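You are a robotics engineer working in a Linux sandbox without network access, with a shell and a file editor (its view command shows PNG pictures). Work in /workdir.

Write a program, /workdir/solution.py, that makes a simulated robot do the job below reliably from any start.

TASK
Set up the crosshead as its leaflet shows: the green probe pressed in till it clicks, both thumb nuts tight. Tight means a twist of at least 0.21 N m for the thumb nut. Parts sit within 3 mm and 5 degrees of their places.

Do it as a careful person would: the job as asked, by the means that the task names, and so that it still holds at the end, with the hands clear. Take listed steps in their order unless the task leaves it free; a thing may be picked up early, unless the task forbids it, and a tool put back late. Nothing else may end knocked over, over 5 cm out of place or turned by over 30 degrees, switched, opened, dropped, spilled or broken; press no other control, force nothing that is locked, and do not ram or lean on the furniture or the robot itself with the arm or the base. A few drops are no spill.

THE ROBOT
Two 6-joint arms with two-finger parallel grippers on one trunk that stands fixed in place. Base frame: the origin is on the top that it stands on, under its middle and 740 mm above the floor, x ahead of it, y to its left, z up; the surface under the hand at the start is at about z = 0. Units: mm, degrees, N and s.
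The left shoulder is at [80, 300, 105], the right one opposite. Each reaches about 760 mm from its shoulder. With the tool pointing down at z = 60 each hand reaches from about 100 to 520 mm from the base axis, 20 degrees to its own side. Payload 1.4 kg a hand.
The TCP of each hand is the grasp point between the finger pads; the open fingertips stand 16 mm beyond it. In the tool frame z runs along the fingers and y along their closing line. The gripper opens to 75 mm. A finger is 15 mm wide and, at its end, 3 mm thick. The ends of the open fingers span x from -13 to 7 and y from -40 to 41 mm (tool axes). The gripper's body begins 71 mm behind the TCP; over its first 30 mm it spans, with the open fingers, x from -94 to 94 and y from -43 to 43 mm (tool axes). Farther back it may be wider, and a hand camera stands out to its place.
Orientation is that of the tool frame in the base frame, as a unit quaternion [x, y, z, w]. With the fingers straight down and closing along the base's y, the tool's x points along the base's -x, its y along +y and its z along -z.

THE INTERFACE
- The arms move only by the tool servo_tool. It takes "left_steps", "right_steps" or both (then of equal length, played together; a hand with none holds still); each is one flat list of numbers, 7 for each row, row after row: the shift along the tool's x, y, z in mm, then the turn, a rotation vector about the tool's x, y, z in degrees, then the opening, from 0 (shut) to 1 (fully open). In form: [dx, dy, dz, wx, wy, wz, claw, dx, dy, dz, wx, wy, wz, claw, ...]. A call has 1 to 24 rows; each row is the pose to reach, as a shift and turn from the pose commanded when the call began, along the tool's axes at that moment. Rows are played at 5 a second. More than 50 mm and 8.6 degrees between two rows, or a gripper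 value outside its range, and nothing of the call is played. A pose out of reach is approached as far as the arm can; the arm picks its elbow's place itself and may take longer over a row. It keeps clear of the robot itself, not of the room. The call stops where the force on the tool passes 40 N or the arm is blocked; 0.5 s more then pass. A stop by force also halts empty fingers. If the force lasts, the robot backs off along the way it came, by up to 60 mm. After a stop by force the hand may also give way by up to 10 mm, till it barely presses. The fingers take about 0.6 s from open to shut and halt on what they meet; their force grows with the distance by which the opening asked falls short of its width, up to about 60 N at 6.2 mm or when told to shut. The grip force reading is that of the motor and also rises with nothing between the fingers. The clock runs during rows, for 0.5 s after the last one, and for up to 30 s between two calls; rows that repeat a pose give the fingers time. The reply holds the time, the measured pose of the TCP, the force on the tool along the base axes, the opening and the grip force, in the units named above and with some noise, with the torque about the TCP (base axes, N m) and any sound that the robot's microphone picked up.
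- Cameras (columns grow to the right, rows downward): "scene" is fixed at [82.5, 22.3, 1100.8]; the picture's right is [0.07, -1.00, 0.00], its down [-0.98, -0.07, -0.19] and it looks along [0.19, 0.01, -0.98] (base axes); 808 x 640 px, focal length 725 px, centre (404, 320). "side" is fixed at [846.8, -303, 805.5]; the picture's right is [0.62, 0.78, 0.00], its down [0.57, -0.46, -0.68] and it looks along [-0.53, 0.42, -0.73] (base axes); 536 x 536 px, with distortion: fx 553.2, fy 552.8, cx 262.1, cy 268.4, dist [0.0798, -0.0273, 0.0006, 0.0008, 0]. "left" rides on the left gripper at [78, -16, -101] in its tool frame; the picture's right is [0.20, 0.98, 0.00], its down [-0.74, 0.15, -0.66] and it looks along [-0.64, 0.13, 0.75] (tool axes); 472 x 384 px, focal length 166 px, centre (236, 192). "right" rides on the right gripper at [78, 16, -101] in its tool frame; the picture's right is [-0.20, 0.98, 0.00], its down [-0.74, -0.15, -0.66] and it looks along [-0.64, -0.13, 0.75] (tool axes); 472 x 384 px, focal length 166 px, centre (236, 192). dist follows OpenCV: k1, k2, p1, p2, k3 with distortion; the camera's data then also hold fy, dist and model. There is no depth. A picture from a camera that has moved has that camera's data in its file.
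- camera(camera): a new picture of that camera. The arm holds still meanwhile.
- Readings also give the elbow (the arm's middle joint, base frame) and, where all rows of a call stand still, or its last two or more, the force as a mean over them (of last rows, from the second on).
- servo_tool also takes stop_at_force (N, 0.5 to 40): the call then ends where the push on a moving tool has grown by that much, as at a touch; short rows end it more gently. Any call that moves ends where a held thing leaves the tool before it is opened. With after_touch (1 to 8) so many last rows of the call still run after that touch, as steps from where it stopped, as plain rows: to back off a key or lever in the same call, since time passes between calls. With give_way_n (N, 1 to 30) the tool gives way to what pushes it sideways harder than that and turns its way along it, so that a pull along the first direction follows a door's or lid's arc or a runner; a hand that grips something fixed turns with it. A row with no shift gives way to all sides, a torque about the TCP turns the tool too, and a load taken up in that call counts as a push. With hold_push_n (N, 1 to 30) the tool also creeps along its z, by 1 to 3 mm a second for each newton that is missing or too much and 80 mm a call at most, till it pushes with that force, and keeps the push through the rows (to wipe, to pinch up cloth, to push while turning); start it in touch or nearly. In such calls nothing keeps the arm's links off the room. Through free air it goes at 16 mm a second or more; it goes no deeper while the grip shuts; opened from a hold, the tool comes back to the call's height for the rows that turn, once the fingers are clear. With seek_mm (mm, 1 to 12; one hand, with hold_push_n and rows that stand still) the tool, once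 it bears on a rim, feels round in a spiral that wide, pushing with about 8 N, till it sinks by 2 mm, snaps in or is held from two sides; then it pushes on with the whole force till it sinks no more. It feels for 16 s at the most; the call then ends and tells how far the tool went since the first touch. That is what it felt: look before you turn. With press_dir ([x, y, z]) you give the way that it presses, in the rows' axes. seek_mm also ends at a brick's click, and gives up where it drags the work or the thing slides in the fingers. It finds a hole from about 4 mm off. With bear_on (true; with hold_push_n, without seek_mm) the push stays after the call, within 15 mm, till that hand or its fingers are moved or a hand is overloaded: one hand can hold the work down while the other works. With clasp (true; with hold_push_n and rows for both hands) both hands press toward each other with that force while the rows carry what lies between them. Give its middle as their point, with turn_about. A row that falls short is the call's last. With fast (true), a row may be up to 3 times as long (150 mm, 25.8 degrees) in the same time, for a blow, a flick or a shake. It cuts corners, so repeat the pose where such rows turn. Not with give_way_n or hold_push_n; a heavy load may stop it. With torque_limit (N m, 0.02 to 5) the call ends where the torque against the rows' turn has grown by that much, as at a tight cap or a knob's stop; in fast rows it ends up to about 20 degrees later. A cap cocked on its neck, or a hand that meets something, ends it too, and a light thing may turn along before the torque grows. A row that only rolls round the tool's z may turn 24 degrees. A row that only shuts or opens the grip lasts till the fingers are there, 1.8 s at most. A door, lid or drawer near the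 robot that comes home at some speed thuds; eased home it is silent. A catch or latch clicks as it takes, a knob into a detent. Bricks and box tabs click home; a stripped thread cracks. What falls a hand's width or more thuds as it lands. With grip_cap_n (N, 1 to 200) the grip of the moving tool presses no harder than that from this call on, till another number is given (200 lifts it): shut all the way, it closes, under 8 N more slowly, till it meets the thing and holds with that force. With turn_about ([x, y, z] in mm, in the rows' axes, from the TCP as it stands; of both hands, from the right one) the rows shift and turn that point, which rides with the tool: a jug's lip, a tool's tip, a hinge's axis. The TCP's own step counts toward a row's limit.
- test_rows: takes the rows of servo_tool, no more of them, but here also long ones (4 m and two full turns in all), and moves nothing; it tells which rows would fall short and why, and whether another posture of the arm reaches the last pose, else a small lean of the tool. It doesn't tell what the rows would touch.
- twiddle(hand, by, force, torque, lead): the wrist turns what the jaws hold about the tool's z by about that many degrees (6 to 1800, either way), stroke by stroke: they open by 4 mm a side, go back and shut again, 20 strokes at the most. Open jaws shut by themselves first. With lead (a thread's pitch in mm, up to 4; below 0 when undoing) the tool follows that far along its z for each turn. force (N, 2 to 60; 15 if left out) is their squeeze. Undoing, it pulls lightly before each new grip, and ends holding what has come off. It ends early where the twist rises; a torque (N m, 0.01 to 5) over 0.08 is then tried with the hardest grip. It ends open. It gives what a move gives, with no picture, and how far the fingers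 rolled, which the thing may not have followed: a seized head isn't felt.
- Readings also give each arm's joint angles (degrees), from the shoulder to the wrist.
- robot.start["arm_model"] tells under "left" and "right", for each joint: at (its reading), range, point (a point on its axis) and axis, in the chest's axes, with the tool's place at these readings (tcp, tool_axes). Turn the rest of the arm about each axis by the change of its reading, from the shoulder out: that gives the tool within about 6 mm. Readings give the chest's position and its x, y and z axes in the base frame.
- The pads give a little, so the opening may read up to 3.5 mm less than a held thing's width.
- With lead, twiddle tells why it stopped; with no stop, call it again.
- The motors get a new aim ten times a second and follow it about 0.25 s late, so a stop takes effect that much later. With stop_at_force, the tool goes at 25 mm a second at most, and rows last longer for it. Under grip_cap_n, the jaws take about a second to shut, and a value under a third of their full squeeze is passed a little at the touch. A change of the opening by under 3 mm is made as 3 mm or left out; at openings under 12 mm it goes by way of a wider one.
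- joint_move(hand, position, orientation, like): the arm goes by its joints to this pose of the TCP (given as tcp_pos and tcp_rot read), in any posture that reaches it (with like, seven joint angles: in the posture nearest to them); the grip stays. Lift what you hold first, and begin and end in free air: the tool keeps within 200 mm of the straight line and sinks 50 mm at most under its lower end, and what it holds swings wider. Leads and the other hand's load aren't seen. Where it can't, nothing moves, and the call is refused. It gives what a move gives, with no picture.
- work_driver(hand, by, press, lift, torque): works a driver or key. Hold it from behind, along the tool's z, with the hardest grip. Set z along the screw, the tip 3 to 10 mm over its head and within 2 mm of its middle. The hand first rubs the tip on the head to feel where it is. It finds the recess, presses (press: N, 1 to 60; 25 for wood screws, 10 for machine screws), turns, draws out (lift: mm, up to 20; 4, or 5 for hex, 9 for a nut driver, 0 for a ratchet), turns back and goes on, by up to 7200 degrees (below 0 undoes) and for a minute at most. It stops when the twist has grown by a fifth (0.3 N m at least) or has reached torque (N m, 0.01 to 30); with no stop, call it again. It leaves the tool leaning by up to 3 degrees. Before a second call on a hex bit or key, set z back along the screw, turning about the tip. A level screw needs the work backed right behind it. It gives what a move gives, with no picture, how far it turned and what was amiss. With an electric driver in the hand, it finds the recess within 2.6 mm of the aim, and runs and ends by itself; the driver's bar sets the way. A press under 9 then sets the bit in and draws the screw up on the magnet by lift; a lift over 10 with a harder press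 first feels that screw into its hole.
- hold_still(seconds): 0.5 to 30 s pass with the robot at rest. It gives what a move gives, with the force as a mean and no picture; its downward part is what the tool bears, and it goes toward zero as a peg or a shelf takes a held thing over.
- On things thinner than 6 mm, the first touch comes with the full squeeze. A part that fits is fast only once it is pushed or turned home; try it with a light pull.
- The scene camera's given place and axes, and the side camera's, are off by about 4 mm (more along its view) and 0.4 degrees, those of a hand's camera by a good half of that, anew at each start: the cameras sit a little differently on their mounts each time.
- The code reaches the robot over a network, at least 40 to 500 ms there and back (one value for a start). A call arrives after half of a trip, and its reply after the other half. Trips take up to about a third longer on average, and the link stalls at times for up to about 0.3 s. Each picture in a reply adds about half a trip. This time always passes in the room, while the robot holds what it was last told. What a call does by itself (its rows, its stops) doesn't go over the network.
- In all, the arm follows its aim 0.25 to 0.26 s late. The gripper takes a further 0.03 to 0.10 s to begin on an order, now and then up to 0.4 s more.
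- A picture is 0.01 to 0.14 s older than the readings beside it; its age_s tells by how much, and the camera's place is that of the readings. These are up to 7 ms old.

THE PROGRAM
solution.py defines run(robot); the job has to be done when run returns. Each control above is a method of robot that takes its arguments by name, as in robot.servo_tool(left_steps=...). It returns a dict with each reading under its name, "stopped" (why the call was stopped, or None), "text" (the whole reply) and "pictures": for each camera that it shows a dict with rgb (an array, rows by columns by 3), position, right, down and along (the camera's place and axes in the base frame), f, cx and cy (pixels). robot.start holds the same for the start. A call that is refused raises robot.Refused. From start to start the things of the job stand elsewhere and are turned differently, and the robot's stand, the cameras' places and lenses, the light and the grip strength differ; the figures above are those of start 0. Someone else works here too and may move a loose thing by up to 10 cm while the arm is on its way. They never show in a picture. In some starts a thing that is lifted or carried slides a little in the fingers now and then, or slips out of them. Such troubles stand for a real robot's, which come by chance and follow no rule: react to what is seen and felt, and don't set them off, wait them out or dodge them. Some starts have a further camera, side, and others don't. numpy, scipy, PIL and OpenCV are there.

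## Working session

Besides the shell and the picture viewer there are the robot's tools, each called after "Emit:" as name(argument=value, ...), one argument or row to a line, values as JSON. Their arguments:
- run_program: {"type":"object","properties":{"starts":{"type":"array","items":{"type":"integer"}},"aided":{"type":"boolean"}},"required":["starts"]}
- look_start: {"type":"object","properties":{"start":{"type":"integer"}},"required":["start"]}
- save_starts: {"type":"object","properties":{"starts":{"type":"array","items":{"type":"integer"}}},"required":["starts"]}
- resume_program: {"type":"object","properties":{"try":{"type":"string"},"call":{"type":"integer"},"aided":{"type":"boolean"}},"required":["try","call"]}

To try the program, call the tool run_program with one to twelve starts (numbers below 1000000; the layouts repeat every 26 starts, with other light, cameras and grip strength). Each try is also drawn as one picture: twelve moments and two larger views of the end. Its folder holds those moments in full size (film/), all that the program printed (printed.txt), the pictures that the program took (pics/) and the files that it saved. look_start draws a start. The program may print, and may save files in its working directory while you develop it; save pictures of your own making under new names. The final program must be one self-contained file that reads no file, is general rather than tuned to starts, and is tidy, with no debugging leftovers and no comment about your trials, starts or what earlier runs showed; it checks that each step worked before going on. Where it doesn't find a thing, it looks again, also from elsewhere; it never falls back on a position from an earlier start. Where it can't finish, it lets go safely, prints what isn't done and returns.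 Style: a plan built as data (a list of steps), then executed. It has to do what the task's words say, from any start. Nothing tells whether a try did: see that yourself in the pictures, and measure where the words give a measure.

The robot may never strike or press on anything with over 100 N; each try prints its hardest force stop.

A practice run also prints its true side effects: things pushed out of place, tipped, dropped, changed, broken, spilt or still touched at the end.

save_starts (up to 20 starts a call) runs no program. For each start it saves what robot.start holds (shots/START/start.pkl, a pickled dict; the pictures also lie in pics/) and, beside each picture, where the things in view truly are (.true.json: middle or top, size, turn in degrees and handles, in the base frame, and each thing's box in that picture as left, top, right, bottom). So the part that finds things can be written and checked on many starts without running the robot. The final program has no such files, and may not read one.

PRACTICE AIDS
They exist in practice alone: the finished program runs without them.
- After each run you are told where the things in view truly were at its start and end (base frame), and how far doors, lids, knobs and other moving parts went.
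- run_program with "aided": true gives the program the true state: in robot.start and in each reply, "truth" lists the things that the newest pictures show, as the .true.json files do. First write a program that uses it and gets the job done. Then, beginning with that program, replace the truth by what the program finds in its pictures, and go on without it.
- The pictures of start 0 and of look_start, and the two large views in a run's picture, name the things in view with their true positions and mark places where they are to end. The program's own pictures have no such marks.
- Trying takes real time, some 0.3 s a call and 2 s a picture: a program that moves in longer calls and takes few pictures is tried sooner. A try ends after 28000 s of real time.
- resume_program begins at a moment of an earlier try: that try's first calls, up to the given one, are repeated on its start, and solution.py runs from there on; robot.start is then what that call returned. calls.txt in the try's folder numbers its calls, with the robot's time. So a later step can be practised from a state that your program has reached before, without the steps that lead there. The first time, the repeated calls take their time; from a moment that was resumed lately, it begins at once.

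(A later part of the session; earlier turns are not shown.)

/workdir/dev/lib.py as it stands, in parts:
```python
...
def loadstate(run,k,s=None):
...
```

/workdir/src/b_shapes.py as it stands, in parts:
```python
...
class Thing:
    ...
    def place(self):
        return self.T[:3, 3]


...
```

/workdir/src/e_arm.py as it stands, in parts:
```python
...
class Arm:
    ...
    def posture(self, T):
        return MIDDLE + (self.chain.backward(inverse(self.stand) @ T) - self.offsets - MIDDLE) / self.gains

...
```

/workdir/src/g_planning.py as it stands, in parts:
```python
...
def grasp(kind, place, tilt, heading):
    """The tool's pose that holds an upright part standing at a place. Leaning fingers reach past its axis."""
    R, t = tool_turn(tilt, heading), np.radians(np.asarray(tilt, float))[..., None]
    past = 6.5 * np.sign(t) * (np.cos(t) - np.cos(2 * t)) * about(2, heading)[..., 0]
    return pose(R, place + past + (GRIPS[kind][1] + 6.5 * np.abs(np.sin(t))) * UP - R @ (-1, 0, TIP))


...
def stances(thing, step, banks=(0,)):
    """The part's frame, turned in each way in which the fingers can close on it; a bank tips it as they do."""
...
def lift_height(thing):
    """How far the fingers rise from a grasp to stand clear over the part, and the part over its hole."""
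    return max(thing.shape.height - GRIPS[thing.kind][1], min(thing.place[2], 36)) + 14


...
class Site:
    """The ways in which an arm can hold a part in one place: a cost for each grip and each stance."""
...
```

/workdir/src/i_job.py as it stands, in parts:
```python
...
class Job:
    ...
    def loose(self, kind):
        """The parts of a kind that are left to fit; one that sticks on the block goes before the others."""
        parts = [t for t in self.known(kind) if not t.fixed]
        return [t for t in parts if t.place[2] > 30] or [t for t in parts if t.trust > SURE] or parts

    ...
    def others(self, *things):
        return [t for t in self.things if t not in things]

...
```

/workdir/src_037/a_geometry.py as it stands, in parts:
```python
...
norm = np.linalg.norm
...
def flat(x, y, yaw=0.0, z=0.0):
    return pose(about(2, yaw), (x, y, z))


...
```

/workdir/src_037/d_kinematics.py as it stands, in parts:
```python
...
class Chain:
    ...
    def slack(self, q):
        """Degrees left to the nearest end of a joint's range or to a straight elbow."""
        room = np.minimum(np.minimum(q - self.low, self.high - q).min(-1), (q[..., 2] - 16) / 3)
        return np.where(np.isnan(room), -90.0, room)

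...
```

```bash
cd /workdir; grep -v -E "swept|locate|option|anchored|above|sank|TRUTH [^b]" $(ls -d runs/04*_start112 | tail -1)/log.txt | cut -c1-150 | sed -n 1,60p
```

```text
63 t134 TRUTH brass guider [262. 334.  15.] 90
63 t134 found 14 of 14 ('heater', 1.14, [241.0, 70.0]) ('heater', 1.13, [284.0, 110.0]) ('heater', 1.12, [392.0, 114.0]) ('heater', 1.12, [526.0, 198.
63 t134 STATE 6 call 63
64 t134 hold guider left 12.36 tilt 120 [ 0.5   0.   16.76] -29 bank 0.00
67 t149 sighted guider [235.73 351.91  16.88] [237.01 350.39  14.83] 0.82
69 t151 sighted guider [234.93 351.72  16.23] [236.   351.45  14.82] 0.69
73 t156 at grasp [ 0.75 -0.07  0.5   0.04 -0.01 -0.23] [ 0.8 -0.7  2.6]
74 t157 shut 28.60 49.70 [ 0.6   0.42  0.48 -0.07 -0.01 -0.15] [ 0.53 -0.24  0.7 ]
76 t158 TRUTH brass guider [257. 333.  55.] 91
76 t158 #3 grip guider agree 0.79 n 111
82 t158 set down [265.32 527.14  14.8 ] 140.00 [20.67 99 99 17.24 99 99 17.29 99 99 99 99 99 99 99 99 99 99 99 99 99 16.66 99 16.62 99 99 99]
85 t173 TRUTH brass guider [260. 531.  53.] 92
85 t173 #4 grip guider agree 0.86 n 101
93 t183 hold guider left 14.56 tilt 63 [ 6.27  0.   16.88] -220 0 bank 0.00
95 t187 TRUTH brass guider [257. 532.  15.] 90
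95 t187 sighted guider [267.43 526.77  11.41] [266.57 526.69  14.78] 0.80
97 t190 sighted guider [266.54 527.38  13.27] [266.79 527.49  14.78] 0.76
100 t193 at grasp [ 0.28  0.25 -0.4   0.09 -0.02  0.14] [ 0.5  0.5 -0.2]
101 t194 shut 28.60 50.20 [ 0.76  0.38 -0.26 -0.    0.03  0.13] [-0.21 -1.18  0.05]
103 t196 TRUTH brass guider [256. 530.  56.] 90
103 t196 #7 grip guider agree 0.76 n 122
106 t205 TRUTH brass guider [323. 225. 107.] 1
106 t205 #10 grip guider agree 0.77 n 122
108 t206 TRUTH brass guider [322. 226. 102.] 1
112 t210 peck [ 0.75 -1.22 -1.06] [-0.75  1.26 -0.58 -0.2  -0.12 -0.23]
115 t213 TRUTH brass guider [323. 225.  99.] 3
115 t213 stopped at [ 4.3  -0.42 10.09] [2.04 0.  ]
115 t213 #13 grip guider agree 0.86 n 99
115 t213 slid [ 5.44 -0.25 -1.31]
119 t217 peck [ 0.73 -1.1   1.8 ] [ 2.26 -1.6  -2.06  0.21  0.11  0.23]
122 t219 TRUTH brass guider [317. 225. 102.] 3
122 t219 stopped at [-1.   -1.02 12.86] [ 2.01 -0.44]
122 t219 #15 grip guider agree 0.86 n 108
122 t219 slid [-0.76 -0.94  1.4 ]
127 t224 peck [ 2.39 -0.77  3.26] [ 3.52 -0.55 -3.22  0.02  0.06  0.04]
130 t226 stopped at [ 0.63 -1.07 12.71] [ 2.12 -0.68]
130 t226 #17 grip guider agree 0.87 n 101
130 t226 slid [ 0.77 -0.97  1.34]
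134 t230 peck [ 1.2  -1.55  3.96] [-0.83 -1.17 -2.79  0.13 -0.56  0.21]
137 t232 stopped at [ 1.84 -1.45 12.83] [ 2.5  -1.19]
137 t232 #19 grip guider agree 0.89 n 99
137 t232 slid [ 2.31 -1.34  1.54]
144 t239 peck [0.49 1.65 4.01] [ 3.21  0.33 -5.62 -0.12 -0.69 -0.14]
147 t241 stopped at [-3.41  1.4  12.9 ] [ 2.3  -0.78]
147 t241 #21 grip guider agree 0.92 n 97
147 t241 slid [-3.01  1.4   1.53]
154 t248 peck [ 1.1  -2.06  4.45] [ 2.5  -0.39 -4.62 -0.04 -0.5  -0.02]
157 t250 stopped at [ 0.6  -1.56 13.17] [ 2.37 -1.04]
157 t250 #23 grip guider agree 0.89 n 95
157 t250 slid [ 0.62 -1.48  1.68]
164 t257 peck [5.45 0.38 2.03] [-2.92 -1.17 -0.18  0.16 -0.23  0.25]
171 t264 TRUTH brass guider [325. 225.  91.] 1
171 t264 stopped at [4.22 0.48 1.01] [ 2.5  -0.72]
175 t267 #26 inspect guider agree 0.89 n 97
175 t267 verified guider 0.89 97 -0.37 [0.89 0.39 0.43 0.50 0.31]
175 t267 RESULT None
175 t267 STATE 7 call 175
175 t267 hold ring left 3.60 tilt 10 [-0.69  0.    3.96] 30 -80 bank -0.00
178 t272 sighted ring [285.34 435.62   0.26] [285.35 435.68   0.03] 0.82
180 t274 sighted ring [285.9  435.6   -0.07] [285.79 435.52   0.02] 0.82
```

```bash
cd /workdir; grep -E "STATE 1[6-9]|TROUBLE|TRUTH thrust|hold collar| rake " runs/037_start106/log.txt | cut -c1-150 | sed -n 4,22p; sed -n '/^43[0-9] /p;/^44[0-5] /p' runs/037_start106/calls.txt | cut -c1-40 | tr '\n' ';'
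```

```text
401 t552 STATE 17 call 401
401 t552 hold collar left 5.88 tilt 45 [3.89 0.   5.89] -60 -30 bank 0.00
412 t565 TRUTH thrust collar [ 352. -242.   19.] 3
414 t569 TRUTH thrust collar [326. 169. 166.] 1
416 t570 TRUTH thrust collar [324. 169. 159.] 8
427 t581 TRUTH thrust collar [325. 167. 137.] 8
431 t585 TRUTH thrust collar [325. 166. 136.] 0
431 t585 STATE 18 call 431
432 t585 hold collar left 7.61 tilt -10 [-1.28  0.    3.3 ] 10 80 bank -0.00
436 t591 TRUTH thrust collar [130. 280.   5.] 0
436 t591 TROUBLE the collar is not where it was seen
456 t603 hold collar left 29.32 tilt -33 [-3.58  0.    6.03] 25 -160 bank -0.00
460 t620 TROUBLE the left arm fell short: left hand out of reach, approached as far as the arm can
542 t632 rake right 34.94 [-0.31  0.76 -0.57] [-0.31  0.76 -0.57] [-0.25  0.8  -0.54] [-0.22  0.53  0.82] [34.94 36.58 38.70 40.03 inf]
545 t663 TROUBLE the right arm fell short: right hand out of reach, approached as far as the arm can
628 t679 rake right 34.96 [-0.31  0.76 -0.57] [-0.31  0.76 -0.57] [-0.25  0.8  -0.54] [-0.22  0.53  0.82] [34.96 36.59 38.71 40.05 inf]
631 t710 TROUBLE the right arm fell short: right hand out of reach, approached as far as the arm can
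714 t727 rake right 34.95 [-0.31  0.76 -0.57] [-0.31  0.76 -0.57] [-0.25  0.8  -0.54] [-0.22  0.53  0.82] [34.95 36.58 38.71 40.04 inf]
717 t758 TROUBLE the right arm fell short: right hand out of reach, approached as far as the arm can
430 585.3 s servo_tool;431 585.4 s camera;432 585.9 s test_rows;433 589.3 s servo_tool;434 589.4 s camera;435 591.3 s servo_tool;436 591.3 s camera;437 592.4 s servo_tool;438 594.2 s servo_tool;439 597.9 s servo_tool;440 603.0 s servo_tool;441 603.0 s camera;442 604.8 s test_rows;443 604.9 s test_rows;444 605.0 s test_rows;445 605.1 s test_rows;
```

```bash
cd /workdir; sed -n '/^456 /,/^460 .*TROUBLE/p' runs/037_start106/log.txt | cut -c1-260 | head -8; cat > /tmp/t2.py <<'E'
import sys; sys.path.insert(0,'/workdir/dev')
import t6, lib
from t6 import *
job=loadstate('037_start106',18,6); thing=job.loose('collar')[0]; thing.T=flat(133,275); others=job.others(thing); arm=job.arms[0]
print(arm.chain.base,[(t.kind,t.place.round()) for t in others if norm(t.place-thing.place)<260])
tilts=np.arange(-60,0,5.); holds=grasp('collar',np.zeros(3),tilts,0); st=stances(thing,5)
s=Site(arm,st,holds,38,lift_height(thing),others); sl=arm.chain.slack(arm.posture(s.tools))
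for t,c,g,k in zip(tilts,s.costs,s.gaps,sl):
    i=c.argmin(); j=np.nan_to_num(np.where(k>2,g,-99),nan=-99).argmax(); print(t,np.isfinite(c).sum(),round(c[i],1),round(g[i],1),'| best gap',round(g[j],1),5*j,round(k[j]),c[j])
E
python /tmp/t2.py
```

```text
456 t603 hold collar left 29.32 tilt -33 [-3.58  0.    6.03] 25 -160 bank -0.00
457 t615 swept right [  2.49 -14.77  56.33 -29.15  92.14   0.82] [-0.95  0.13  0.67 -1.73 -1.01  1.02] [0.87 3.12 0.28] False
458 t618 swept left [ -6.58   7.64 117.3   83.81  82.2   12.41] [ 0.78  0.64 -0.28  0.35 -0.4   0.55] [-1.17  0.99  0.41] False
459 t618 #149 locate collar agree 0.92 n 64
459 t618 sighted collar [132.34 278.96   3.85] [131.1  279.22   0.01] 0.94
460 t620 KEY servo_tool left hand out of reach, approached as far as the arm can row 5 (row 5: the arm would meet the robot's body; short by 20.0 mm and 0.0 degrees)
460 t620 swept left [ -9.2   -4.87 136.67  77.46  83.31  10.14] [ 0.63  0.32 -0.44  0.19  0.03  0.45] [ 1.46  0.24 28.89] False
460 t620 TROUBLE the left arm fell short: left hand out of reach, approached as far as the arm can
[ 60. 300. 105.] [('base', array([ 60., 300.,   0.])), ('block', array([330., 124.,   0.])), ('guider', array([330., 124.,  69.])), ('sleeve', array([330., 124.,  40.])), ('heater', array([290., 164.,  33.])), ('heater', array([290.,  84.,  32.])), ('probe', array([288., 124.,  46.]))]
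-60.0 0 inf 3.8 | best gap 3.9 355 15 inf
-55.0 0 inf 0.3 | best gap 0.3 0 17 inf
-50.0 0 inf -3.4 | best gap -3.3 10 19 inf
-45.0 0 inf -7.4 | best gap -6.5 25 22 inf
-40.0 0 inf -11.6 | best gap -8.3 35 24 inf
-35.0 0 inf -15.9 | best gap -10.0 30 24 inf
-30.0 10 15.0 -14.0 | best gap -13.4 25 25 15.688993199427014
-25.0 3 17.0 -19.7 | best gap -17.3 20 26 18.2906384828352
-20.0 0 inf -27.9 | best gap -21.8 15 26 inf
-15.0 0 inf -30.7 | best gap -27.0 5 27 inf
-10.0 0 inf -32.3 | best gap -32.3 0 25 inf
-5.0 0 inf -39.4 | best gap -38.4 355 24 inf
```

```bash
cd /workdir; wc -l src/*.py; ls runs | tail -20; cat dev/build.py
```

```text
   117 src/a_geometry.py
   150 src/b_shapes.py
   164 src/c_sight.py
   128 src/d_kinematics.py
   285 src/e_arm.py
   176 src/f_survey.py
   191 src/g_planning.py
   173 src/h_work.py
   653 src/i_job.py
    45 src/z_plan.py
  2082 total
036_start104
036_start129
037_start106
037_start108
037_start109
037_start110
037_start112
037_start113
037_start116
037_start118
037_start119
037_start123
037_start125
037_start126
038_start110
039_start110
040_start110
041_start110
042_start110
043_start112
"""build.py [final | extra.py]"""
import glob,sys,re
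src='\n\n\n'.join(open(f).read().strip('\n') for f in sorted(glob.glob('/workdir/src/*.py')))+'\n'
a=sys.argv[1] if len(sys.argv)>1 else ''
if a=='final': src=re.sub(r'(?m)^ *dbg(_fit)?\(.*\n','',src)
else: src="import os; os.environ['OMP_NUM_THREADS']=os.environ['OPENBLAS_NUM_THREADS']='1'\n"+src+'\n\n'+open('/workdir/dev/hooks.py').read()+(open(a).read() if a else '')
open('/workdir/solution.py','w').write(src); compile(src,'s','exec'); print(len(src.splitlines()),'lines')
```

```bash
cd /workdir; cat src/i_job.py src/z_plan.py
```

```text
# ---------------------------------------------------------------- the job

PARKED = np.array([0.0, -15, 57, -30, 90, 0])  # upright over the base, out of the other arm's way
FOLDED = [np.array([swing, -35, 88, 81, 90, 0.0]) for swing in (-75, -140, 0)]  # close over the base, hiding little
PART_COUNTS = {"heater": 4, "collar": 2, "nut": 2}
EASY = 14.0         # the cost up to which a hold is taken without a closer search
SURE = 0.6          # the trust from which a part is not looked for any further


class Job:
    """What is known of the table, and the steps that can be done on it."""

    def __init__(self, robot):
        self.robot = robot
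        self.arms = [Arm(robot, side) for side in ("left", "right")]
        self.things = [Thing("post", POST, np.eye(4), True)]
        self.things += [Thing("base", ARM_BASE, flat(*arm.chain.base[:2]), True) for arm in self.arms]
        self.block, self.table, self.doubts, self.handled = None, None, [], set()
        self.seated, self.turned, self.drag = {}, {}, {}

    def known(self, *kinds):
        return [t for t in self.things if t.kind in kinds]

    def loose(self, kind):
        """The parts of a kind that are left to fit; one that sticks on the block goes before the others."""
        parts = [t for t in self.known(kind) if not t.fixed]
        return [t for t in parts if t.place[2] > 30] or [t for t in parts if t.trust > SURE] or parts

    def sure_of(self, kind):
        return any(t.trust > SURE for t in self.loose(kind))

    def others(self, *things):
        return [t for t in self.things if t not in things]

    def solids(self, *things):
        """What may stand between a hand camera and these things."""
        return [(t.shape, t.T) for t in self.known(*SHAPES, "block", "rack") if t not in things]

    def doubted(self, thing):
        """How often a close look has failed to find such a thing in this place."""
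        return sum(t.kind == thing.kind and lying(t.T) == lying(thing.T) and norm(t.place - thing.place) < 25
                   for t in self.doubts)

    # ------------------------------------------------------------ keeping the arms out of the way

    def unfold(self):
        """Lifts both hands from where they start, swinging aside first if the leaflet is in the way."""
        view, maps = self.overview(self.robot.start["pictures"]["scene"])
        leaflets = [Thing("leaflet", LEAFLET, T) for score, T in spot(view, maps, LEAFLET_LOOK, 1) if score > 0.85]
        for arm in self.arms:
            starts = [np.r_[arm.q[0] + swing, arm.q[1:]] for swing in (0, 7, -7)]
            ways = [[q, np.r_[q[0], -20, q[2:]], np.r_[q[0], FOLDED[0][1:]], FOLDED[0]] for q in starts]
            gaps = [clearance(arm.spheres(np.linspace(*way[:2], 20), OPENING), leaflets).min() for way in ways]
            dbg("unfold", gaps)
            arm.sweep(ways[np.minimum(gaps, 8).argmax()])

    def move(self, arm, goal, opening=None):
        """Brings an arm to a posture. It first rises to where its fingers have room, and only then sets them."""
        things, before = self.others(arm.held), arm.opening
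        arm.opening = max(before, opening or 0)
        above = headroom(arm, arm.q, things)
        arm.opening = before
        if norm(above - arm.q) > 0:
            arm.sweep([above])
        arm.opening = min(opening or before, OPENING)
        arm.sweep(route(arm, arm.reachable(goal), things))

    def travel(self, arm, T, opening=None):
        self.move(arm, arm.posture(T), opening)

    def clear_way(self, worker=None, posture=PARKED):
        """Parks the arms that do not work, the one that reaches out farther first."""
        for arm in sorted(self.arms, key=lambda arm: -norm((arm.pose[:3, 3] - arm.chain.base)[:2]) + arm.pose[2, 3]):
            if arm is not worker and np.abs(arm.q - posture).max() > 4:
                self.move(arm, posture)

    # ------------------------------------------------------------ looking over the table

    def picture(self, camera):
        return self.robot.camera(camera=camera)["pictures"][camera]

    def colours(self, view):
        covered = []
        for arm in self.arms:
            shoulder, elbow, _, _ = arm.chain.links(arm.q)
            covered += [*arm.spheres(arm.q, arm.opening), *((*p, 50) for p in np.linspace(shoulder, elbow, 6))]
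        return colour_maps(view, covered)

    def overview(self, picture, align=False):
        """The view of a fixed camera and its colour maps; `align` corrects the camera's place by the block."""
        view = View(picture, camera_pose(picture))
        if align:
            T = self.block.T
            fit = search_shape(view, BLOCK, T, np.array([20, 20, 5, 0, 0, 1]), shifts(T, 30, 2), reaches=(4, 3, 2, 1.5))
            view.T = (T @ inverse(fit.T) if fit.agreement > 0.5 else np.eye(4)) @ view.T
        return view, self.colours(view)

    def overviews(self):
        """Views of the table from the fixed cameras with the arms here and there, and how far each is trusted."""
        for posture in FOLDED:
            self.clear_way(posture=posture)
            view, maps = self.overview(self.picture("scene"))
            if posture is FOLDED[0]:
                self.table = view, maps["table"].copy()
            yield view, maps, 1.0
            if "side" in self.robot.start["pictures"] and self.block and posture is FOLDED[1]:
                yield *self.overview(self.picture("side"), align=True), 0.8

    def close_views(self):
        """Views of the table from the hands' cameras."""
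        for arm in self.arms:
            self.clear_way(arm)
            for reach, headings in ((400, range(-80, 81, 32)), (200, range(80, -81, -40))):
                for heading in np.array(headings, float):
                    place = arm.chain.base * (1, 1, 0) + about(2, heading) @ (reach, 0, 160)
                    q = arm.posture(pose(tool_turn(reach / 20, heading), place))
                    if arm.chain.slack(q) < 2 or norm((place - self.block.place)[:2]) > 420:
                        continue
                    if min(clearance(arm.spheres(q, OPENING), self.things), arm.chain.self_gap(q)) > 25:
                        self.move(arm, q)
                        view = arm.look()
                        yield view, self.colours(view), 0.8

    def find_fixtures(self):
        """Finds the block, the probe's rack and the leaflet."""
        for view, maps, _ in self.overviews():
            for _, T in spot(view, maps, BLOCK_LOOK, 1) if self.block is None else ():
                fits = [fit_shape(view, BLOCK, T @ flat(0, 0, yaw), np.array([5, 5, 0, 0, 0, 4]), reaches=(4, 3, 2, 1.5))
                        for yaw in (0, 90, 180, 270)]
                darkness = [sample(maps["hole"], view.project(carry(f.T, (*PROBE_HOLE, TOP)))[None])[0] for f in fits]
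                dbg("block", [f.agreement for f in fits], darkness)
                fit = fits[int(np.argmax([f.agreement + 0.2 * dark for f, dark in zip(fits, darkness)]))]
                if fit.agreement > 0.5:
                    self.block = Thing("block", BLOCK, fit.T, True)
                    self.things.append(self.block)
            for look, shape in ((RACK_LOOK, RACK), (LEAFLET_LOOK, LEAFLET)):
                for score, T in spot(view, maps, look, 1) if not self.known(look.kind) else ():
                    dbg(look.kind, score, T[:2, 3], bearing(T[:, 0]))
                    self.things += [Thing(look.kind, shape, T, True)] * int(score > 0.55)
            if len(self.known("block", "rack", "leaflet")) == 3:
                break
        if self.block is None:
            raise Trouble("the crosshead's block is not in sight")

    def candidates(self, view, maps, kinds):
        """What may be loose parts in a view. A part that a hand has been at may have fallen over."""
        looks = [look for look in LOOKS + [look for look in FALLEN_LOOKS if look.kind in self.handled] if look.kind in kinds]
        furniture = [t for t in self.things if t.fixed and t.kind != "rack"]
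        for thing in furniture:
            blank(view, maps, thing)
        return [part for part in spot_parts(view, maps, looks, self.solids())
                if min(norm((part.place - arm.chain.base)[:2]) for arm in self.arms) < 850
                and distance(part.place + 5 * UP, furniture) > 0]

    def gather(self, views, seen, found, kept):
        """Takes in view after view; after each it notes the likeliest parts so far and yields the least trust in them."""
        missing = {kind: PART_COUNTS.get(kind, 1) - sum(t.kind == kind for t in kept) for kind in SHAPES}
        for view, maps, trust in views:
            self.things, chosen = kept, []
            seen.append((view, maps))
            for part in self.candidates(view, maps, [kind for kind in SHAPES if missing[kind]]):
                part.trust *= trust * 0.4 ** self.doubted(part)
                found.append(part)
            for part in sorted(found, key=lambda t: -t.trust):
                wanted = part.trust > 0.25 and sum(t.kind == part.kind for t in chosen) < missing[part.kind]
                if wanted and not any(overlap(t, part) for t in chosen):
                    chosen += [part] * all(not shows_bare(*other, part, self.solids()) for other in seen)
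            self.things = kept + chosen
            dbg("found", len(chosen), "of", sum(missing.values()), *[(t.kind, round(float(t.trust), 2), t.place[:2].round().tolist()) for t in chosen])
            yield min([t.trust for t in chosen], default=1) * (len(chosen) == sum(missing.values()))

    def find_parts(self, needed=None):
        """Looks for the loose parts anew, from one place after another while some are missing or doubtful.

        The hands go searching only for the kind that is needed now.
        """
        notes = [], [], [t for t in self.things if t.fixed or t.place[2] > 30]
        any(trust > SURE for trust in self.gather(self.overviews(), *notes))
        if needed and not self.sure_of(needed):
            any(self.sure_of(needed) for _ in self.gather(self.close_views(), *notes))

    # ------------------------------------------------------------ looking closely

    def locate(self, arm, view, thing, span):
        """Fits a thing's edges to a hand camera's view, searching `span` mm round its known place."""
        hiders = self.solids(thing, arm.held)
        hiders += [(arm.held.shape, arm.pose @ arm.grip)] if arm.held else []
        step = max(norm(view.T[:3, 3] - carry(thing.T, thing.shape.middle)) / view.focal[0], span / 24)
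        yaws = (-4, 0, 4) if span > 10 and not is_round(thing) else (0,)
        if thing is self.block:
            spread, plane = np.array([span] * 3 + [span / 6] * 2 + [4]), view.T
        else:
            spread, plane = np.array([span, span, min(span, 8), 1, 1, 4]), view.T if span < 20 else np.eye(4)
        fit = search_shape(view, thing.shape, thing.T, spread, shifts(thing.T, span, step, yaws, plane), others=hiders,
                           pivot=level(thing.T), reaches=(4, 3, 2, 1.5, 1.5) if span > 30 else (3, 2, 1.5, 1.5))
        dbg_fit("locate " + thing.kind, view, thing.shape, fit, hiders)
        return fit

    def viewpoints(self, arm, point, distances):
        """Safe postures from which the hand camera sees a point."""
        R = tool_turn(np.array([5.0, 20, 35, 50])[:, None], np.arange(0, 360, 20.0)).reshape(-1, 1, 3, 3)
        aims = lattice((15, 70), (-35, 35), distances)
        q = arm.posture(pose(R, point - (R @ aims[..., None])[..., 0])).reshape(-1, 6)
        q = q[(arm.chain.slack(q) > 6) & (arm.chain.self_gap(q) > 25)]
        return q[clearance(arm.spheres(q, OPENING) + (0, 0, 0, arm.doubt), self.things) > 32]

    def calibrate(self, side):
        """Learns how an arm truly moves from views of the block."""
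        arm, top = next(arm for arm in self.arms if arm.side == side), carry(self.block.T, TOP * UP)
        self.clear_way(arm)
        visited, mounted = [arm.posture(T) for T in arm.failures], False
        for _ in range(9):
            options = self.viewpoints(arm, top, (130, 180))
            if len(options) < 12:
                options = self.viewpoints(arm, top, (130, 180, 230, 280, 330))
            if not len(options) or len(arm.sightings) >= 6:
                break
            apart = norm((options[:, None] - (visited or [np.median(options, 0)])) * (2, 1.5, 1, 1, 1, 0.5), axis=-1).min(1)
            visited.append(options[apart.argmax() if visited else apart.argmin()])
            self.move(arm, visited[-1])
            view = arm.look()
            mounted = mounted or arm.find_mount(view)
            for span in (15, 40) if arm.sightings else (40, 70, 110):
                fit = self.locate(arm, view, self.block, span)
                if fit.agreement > 0.55:
                    arm.calibrate(view, self.block, fit)
                    dbg("calibrated", arm.side, mounted, arm.offsets, 100 * (arm.gains - 1), untwist(arm.stand), arm.mount[:3, 3])
                    break
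        if len(arm.sightings) < 3:
            raise Trouble(f"the {side} hand's camera does not find the block")

    def see_block(self, arm, learn=True):
        """A view from the hand, and where the block stands for this arm in this posture."""
        view = arm.look()
        fit = self.locate(arm, view, self.block, 6)
        if fit.agreement > 0.5 and learn:
            arm.calibrate(view, self.block, fit)
            fit = self.locate(arm, view, self.block, 3)
        return view, fit.T if fit.agreement > 0.5 else self.block.T

    def sight(self, arm, thing, landmark, span):
        """Looks at a loose part and notes where it stands; returns whether its place is in view at all."""
        view = arm.look()
        fit = self.locate(arm, view, thing, span)
        if not fit.count:
            return False
        if fit.agreement < 0.6:
            fit = max(fit, self.locate(arm, view, thing, 1.4 * span + 6), key=lambda f: f.agreement)
        if fit.agreement < 0.52:
            self.things.remove(thing)
            self.doubts.append(thing)
            raise Trouble(f"the {thing.kind} is not where it was seen")
        seen, agreement = inverse(view.T) @ fit.T, fit.agreement
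        arm.calibrate(view, landmark, fit)
        spread = np.array([10, 10, 0.3, 0, 0, 0 if is_round(thing) else 6])
        fit = fit_shape(view, thing.shape, thing.T, spread, level(thing.T), view.T @ seen, self.solids(thing))
        dbg("sighted", thing.kind, (view.T @ seen)[:3, 3], fit.T[:3, 3], fit.agreement)
        if fit.agreement < 0.45 * agreement:
            arm.sightings.pop()
            raise Trouble(f"the {thing.kind} does not show as it should")
        thing.T, thing.trust = raised(fit.T, thing.place[2] - fit.T[2, 3]), 1.0
        return True

    def in_sight(self, arm, q, thing):
        """Whether the hand's camera has a free view of a thing, for many postures."""
        cameras, top = arm.forward(q) @ arm.mount, thing.place + 10 * UP
        x, y, z = (inverse(cameras) @ np.r_[thing.place, 1]).T[:3]
< truncated lines 268-408 >
...place[None] if thing.kind == "probe" and not lying(thing.T) else self.free_places(thing)
        places = places[norm(places - arm.chain.base, axis=1) < 690][:60]
        banked = lattice(BANKS[:3], BANKS, [0])
        choices = [([STANDING], 0 * banked[:1]), ([STANDING], banked)]
        if thing.kind == "heater" or lying(thing.T):
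            sides = [LYING[thing.kind], LYING[thing.kind] @ flat(0, 0, 180)]
            choices[thing.kind != "probe":] = (sides, 0 * banked[:1]), (sides, banked)
        for rests, leans in choices:
            rests = (pose(about(2, np.arange(0, 360, 20.0)))[:, None] @ rests).reshape(-1, 1, 4, 4)
            ways = rests @ pose(Rotation.from_rotvec(leans, degrees=True).as_matrix())
            stands = pose(p=places[:, None, None]) @ ways
            costs = rate(arm, stands @ inverse(arm.grip), GRIPS[thing.kind][0] + 8, rise, self.others(thing))
            costs += norm(leans, axis=1) / 2
            if np.isfinite(costs.min()):
                break
        options, rated = stands[costs < costs.min() + 4], []
        for T in (T for T in options[::len(options) // 30 + 1] if arm.reaches(T @ inverse(arm.grip))):
            thing.T = at_rest(T)
            onward = seat and self.best_hold([thing], seat, fine=False)
            rated.append((onward.cost if onward else 99 * bool(seat), len(rated), T))
            if rated[-1][0] < 9:
                break
        if not rated:
            raise Trouble(f"no place to set the {thing.kind} down")
        T = min(rated)[2]
        dbg("set down", T[:3, 3], bearing(T[:, 0]), [r[0] for r in rated])
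        self.travel(arm, raised(T, rise) @ inverse(arm.grip))
        self.check_grip(arm, arm.look())
        arm.settle(raised(T, rise - 8) @ inverse(arm.grip), arm.grip[:3, 3])
        arm.line(raised(T, 4) @ inverse(arm.grip), 6)
        arm.line(raised(T, -3) @ inverse(arm.grip), 2, free=False)
        arm.bear(carry(arm.pose, TIP * UP) * (1, 1, 0), 1.5)
        thing.T = at_rest(shifted(T, (arm.foot - T[:3, 3]) * (1, 1, 0)))
        self.let_go(arm, thing.kind, rise)

    def way_out(self, thing):
        """The direction from a part that no hand can take to the nearest place where one could."""
        T, found = thing.T, []
        for reach, way in itertools.product((25, 50, 80), spokes(12)):
            if not found or found[0][0] == reach:
                thing.T = shifted(T, reach * way)
                hold = distance(thing.place + 7 * UP, self.others(thing)) > 15 and self.best_hold([thing], None, fine=True)
                found += [(reach, hold.cost, bearing(way))] if hold else []
        thing.T = T
        return min(found)[2] if found else bearing(min((arm.chain.base - thing.place for arm in self.arms), key=norm))

    def rake(self, thing):
        """Draws a part toward a better place, with the shut fingertips behind it."""
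        heading, options = self.way_out(thing), []
        for depth in (5, 2.5, 1):
            for arm, slant in itertools.product(self.arms, (0, 25, -25, 50, -50)):
                cost, way = rake_stroke(arm, thing, about(2, heading + slant)[:, 0], depth, self.others(thing))
                options.append((cost / np.cos(np.radians(slant)) ** 2, way, arm))
            cost, way, arm = min(options, key=lambda o: o[0])
            if cost < 70:
                break
        if np.isinf(cost):
            self.doubts.append(thing)
            raise Trouble(f"the {thing.kind} is out of reach")
        dbg("rake", arm.side, cost, heading, bearing(way[2, :3, 3] - way[0, :3, 3]), way[0, :3, 2], way[0, :3, 1])
        way, rise = inverse(thing.T) @ way, max(carry(thing.T, thing.shape.hull)[:, 2].max(), 14)
        self.close_in(arm, thing, lambda: thing.T @ way[0], 20, rise)
        arm.set_opening(0, grip_cap_n=10)
        arm.settle(raised(thing.T @ way[0], rise - 4), tolerance=1)
        for T in thing.T @ way:
            arm.line(raised(T, -6), 2, rest=1, free=False)
            dbg("dragged", arm.pose[:3, 3] - T[:3, 3])
        arm.withdraw(rise + 10)
        self.find_parts(thing.kind)

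    def reach_for(self, seat):
        """The hold by which a part goes to its seat. A part that has none is first brought to a better place."""
        for moves in range(9):
            things = self.loose(seat.kind)
            if not things:
                self.doubts = []
                raise Trouble(f"no {seat.kind} is in sight")
            direct = self.choose(things, seat)
            if direct and (direct.cost < 1.5 * EASY or seat.kind == "probe" or moves > 3):
                return direct
            relay = self.choose(things)
            if direct and (not relay or direct.cost < relay.cost + 12):
                return direct
            if relay:
                self.take(relay)
                self.set_down(relay.arm, seat)
            else:
                self.rake(things[0])
        raise Trouble(f"no way to bring the {seat.kind} to its seat")

    def stays_behind(self, arm):
        """Draws a part back from its seat; returns whether it has left the fingers there instead."""
        if arm.held:
            with contextlib.suppress(Trouble):
                arm.withdraw(20)
        return not arm.held

    def fit(self, seat):
        """Takes a part, sets it in its seat and sees that it sits there."""
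        hold = self.reach_for(seat)
        arm, thing = hold.arm, hold.thing
        self.take(hold)
        try:
            Insertion(self, seat, hold).run()
        except Trouble:
            if norm(arm.foot - seat.frame(self.block.T)[:3, 3]) > seat.rise + 15 or not self.stays_behind(arm):
                raise
        thing.T, self.seated[seat] = raised(seat.frame(self.block.T), seat.rest), thing
        self.let_go(arm, seat.kind, seat.rise - seat.rest + 5)
        if (height := self.confirm(arm, seat, seat.rest)) > seat.rest + 3.5:
            self.seated.pop(seat).T = raised(seat.frame(self.block.T), height)
            raise Trouble(f"the {seat.kind} stands too high")
        thing.fixed, self.turned[seat] = True, 0

    def pushing(self, seat):
        """The arm, and its tool's pose in the seat's frame, that push a part's top straight down with shut fingertips."""
        frame, options = seat.frame(self.block.T), []
        top = carry(frame, SHAPES[seat.kind].height * UP)
        for arm in self.arms:
            R = tool_turn(np.arange(-5, 36, 5.0)[:, None], bearing(top - arm.chain.base))
            R = (R @ about(2, np.arange(-115, 116, 5.0))).reshape(-1, 3, 3)
            lowest_point = TIP * UP - (5, 2.5, 0) * np.tanh(R[:, 2] / 0.2)
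            tools = pose(R, top - np.einsum("nij,nj->ni", R, lowest_point))
            costs = rate(arm, tools, 0, 30, self.others(self.seated[seat])) + 12 * norm(R[:, :2, 2], axis=1)
            costs += np.maximum(12 - arm.chain.slack(arm.posture(tools)), 0)
            costs += np.nan_to_num(np.maximum(10 - arm.chain.self_gap(arm.posture(raised(tools, -60))), 0) / 2, nan=20)
            options.append((costs.min(), arm, inverse(frame) @ tools[costs.argmin()]))
        cost, arm, tool = min(options, key=lambda o: o[0])
        if np.isinf(cost):
            raise Trouble(f"no hand gets at the {seat.kind}'s top")
        dbg("pushing", arm.side, cost, arm.posture(frame @ tool), (frame @ tool)[:3, 2])
        return arm, tool

    def press(self, seat):
        """Presses a part home, harder and harder till it clicks."""
        if not any(arm.sounds & CLICKS for arm in self.arms):
            arm, tool = self.pushing(seat)
            self.clear_way(arm)
            self.travel(arm, raised(seat.frame(self.block.T) @ tool, seat.rest + 20), 30)
            frame = raised(seat.frame(self.see_block(arm)[1]), seat.rest)
            arm.set_opening(0, grip_cap_n=30)
            arm.settle(raised(frame @ tool, 4))
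            arm.line(raised(frame @ tool, -3), 2, free=False)
            top = carry(frame, SHAPES[seat.kind].height * UP)
            for force in (*range(6, 32, 4), *range(33, 52, 3)):
                if arm.sounds & CLICKS or arm.bear(top, force):
                    break
                dbg("pressed", force, carry(arm.pose, TIP * UP) - top, arm.load(top), arm.force)
            if not arm.guessing:
                arm.bear(top, 1)
            arm.withdraw(35)
            arm.set_opening(30)
            if not arm.sounds & CLICKS and self.confirm(arm, seat, 0) > 2:
                raise Trouble(f"the {seat.kind} does not click")
        self.seated[seat].T = seat.frame(self.block.T)

    # ------------------------------------------------------------ turning the nuts

    def strokes(self, seat):
        """The arm, the tilt and the headings, clockwise, of the longest stroke that turns a nut."""
        place, tilts, found = seat.frame(self.block.T)[:3, 3] - NUT_GRIP * UP, np.arange(-10, 46, 5.0), []
        for arm in self.arms:
            headings = bearing(place - arm.chain.base) + np.arange(110, -111, -5.0)
            costs = rate(arm, grasp("nut", place, tilts[:, None], headings), 46, 4, self.others(self.seated[seat]))
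            for tilt, row in zip(tilts, costs):
                for able, run in itertools.groupby(zip(row < 12, headings), key=lambda pair: pair[0]):
                    run = [heading for _, heading in run]
                    found += [(min(5 * len(run), 165) - 2 * abs(tilt), arm, tilt, run)] * int(able and len(run) > 6)
        if not found:
            raise Trouble("no way to turn the nut")
        _, arm, tilt, run = max(found, key=lambda f: f[0])
        spare = max(len(run) - 33, 0) // 2
        return arm, tilt, run[spare], run[-1 - spare]

    def straddle(self, seat):
        """Sets open fingers round a nut."""
        arm, tilt, first, last = self.strokes(seat)
        dbg("strokes", arm.side, tilt, first, last)
        self.clear_way(arm)
        middle = (first + last) / 2
        above = raised(grasp("nut", seat.frame(self.block.T)[:3, 3], tilt + np.arange(0, 25, 5.0), middle), 23)
        self.travel(arm, above[np.argmax(arm.chain.slack(arm.posture(above)) > 3)], 46)
        place = seat.frame(self.see_block(arm)[1])[:3, 3] - NUT_GRIP * UP
        arm.line(grasp("nut", place, tilt, middle), 6)
        return Wrench(arm, place, tilt, first, last)

    def run_down(self, seat):
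        """Screws a nut down till it almost touches, so that the plate stays level."""
        wrench, needed = self.straddle(seat), (seat.rest - 0.5) / PITCH * 360
        while (left := needed - self.turned[seat]) > 10 and wrench.regrip(20):
            self.turned[seat] += max(wrench.turn(left, 14), 10)
            self.drag.setdefault(seat, []).append(wrench.twist)
            dbg("stroke", self.turned[seat], wrench.arm.width, wrench.twist, wrench.arm.reply[wrench.arm.side + "_wrist_torque"][2])
        self.seated[seat].T = seat.frame(self.block.T)
        wrench.leave()
        if (height := self.confirm(wrench.arm, seat, 0)) > 4:
            self.turned[seat] = (seat.rest - height) / PITCH * 360
            raise Trouble("the nut has not run down")

    def tighten(self, seat):
        """Turns a nut on till it holds the full twist without giving way."""
        wrench, drag = self.straddle(seat), np.clip(np.median(self.drag[seat]), 0.05, 0.2)
        for _ in range(20):
            if wrench.tighten(drag):
                return wrench.leave()
        raise Trouble("the nut does not come tight")

    # ------------------------------------------------------------ running the plan

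    def free_hands(self, seat=None):
        """Sets down what a hand still holds, and draws the open hands up from the work."""
        for arm in self.arms:
            if arm.pose[2, 3] > 270 and not arm.held:
                continue
            arm.failures.append(arm.pose)
            if arm.held and arm.width > GRIPS[arm.held.kind][0] - 6:
                arm.withdraw(45)
                self.set_down(arm, seat)
            else:
                arm.held = None
                arm.set_opening(arm.width + 14)
                arm.withdraw(40)

    def perform(self, step):
        """Does a step; after trouble it frees the hands, looks again and tries anew. Returns what stood in the way."""
        seat, trouble = next((a for a in step.arguments if isinstance(a, Seat)), None), None
        for _ in range(10):
            try:
                if trouble and self.block:
                    self.free_hands(seat)
                    if seat and seat not in self.seated:
                        self.find_parts(seat.kind)
                if seat and seat not in self.seated and step.action is not Job.fit:
                    self.fit(seat)
                step.action(self, *step.arguments)
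                return None
            except (Trouble, self.robot.Refused, ValueError) as error:
                dbg("TROUBLE", error, *[__import__("traceback").format_exc()] * isinstance(error, ValueError))
                trouble = str(error)
        return trouble

    def withdraw(self):
        """Leaves the table with empty hands, as far as that can be done safely."""
        for action in (self.free_hands, self.clear_way):
            with contextlib.suppress(Trouble, self.robot.Refused, ValueError):
                action()
# ---------------------------------------------------------------- the plan


@dataclass(frozen=True)
class Step:
    title: str
    action: object
    arguments: tuple = ()


def fitting(*seats):
    return [Step(f"fit the {seat.kind}", Job.fit, (seat,)) for seat in seats]


PROBE = Seat("probe", (*PROBE_HOLE, 46), 24, 35, 15)
NUTS = [Seat("nut", (x, y, 140), 10, 22, 7) for x, y in STUDS]
PLAN = [
    Step("lift the hands", Job.unfold),
    Step("find the crosshead", Job.find_fixtures),
    Step("find the parts", Job.find_parts),
    *(Step(f"calibrate the {side} arm", Job.calibrate, (side,)) for side in ("right", "left")),
    *fitting(Seat("sleeve", (0, 0, 40), 30, 42),
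             Seat("guider", (0, 0, 68.5), 11.5, 24),
             Seat("ring", (0, 0, 80), 8.5, 40),
             Seat("carrier", (0, 0, 90), 6, 32),
             Seat("die", (0, 0, 104), 8, 20),
             *(Seat("heater", (x, y, 32.5), 37.5, 49) for x, y in HEATER_HOLES),
             PROBE),
    Step("press the probe in", Job.press, (PROBE,)),
    *fitting(Seat("plate", (0, 0, 121), 29, 40),
             *(Seat("collar", (x, y, 131), 19, 30) for x, y in STUDS)),
    *(step for nut in NUTS for step in (*fitting(nut), Step("run the nut down", Job.run_down, (nut,)))),
    *(Step("tighten the nut", Job.tighten, (nut,)) for nut in (NUTS[1], NUTS[0], NUTS[1])),
    Step("clear the hands", Job.clear_way),
]


def run(robot):
    job = Job(robot)
    for done, step in enumerate(PLAN):
        if trouble := job.perform(step):
            job.withdraw()
            print(f"Stopped: {trouble}. Not done: {', '.join(left.title for left in PLAN[done:])}.")
            return
    print("The crosshead is set up.")
```

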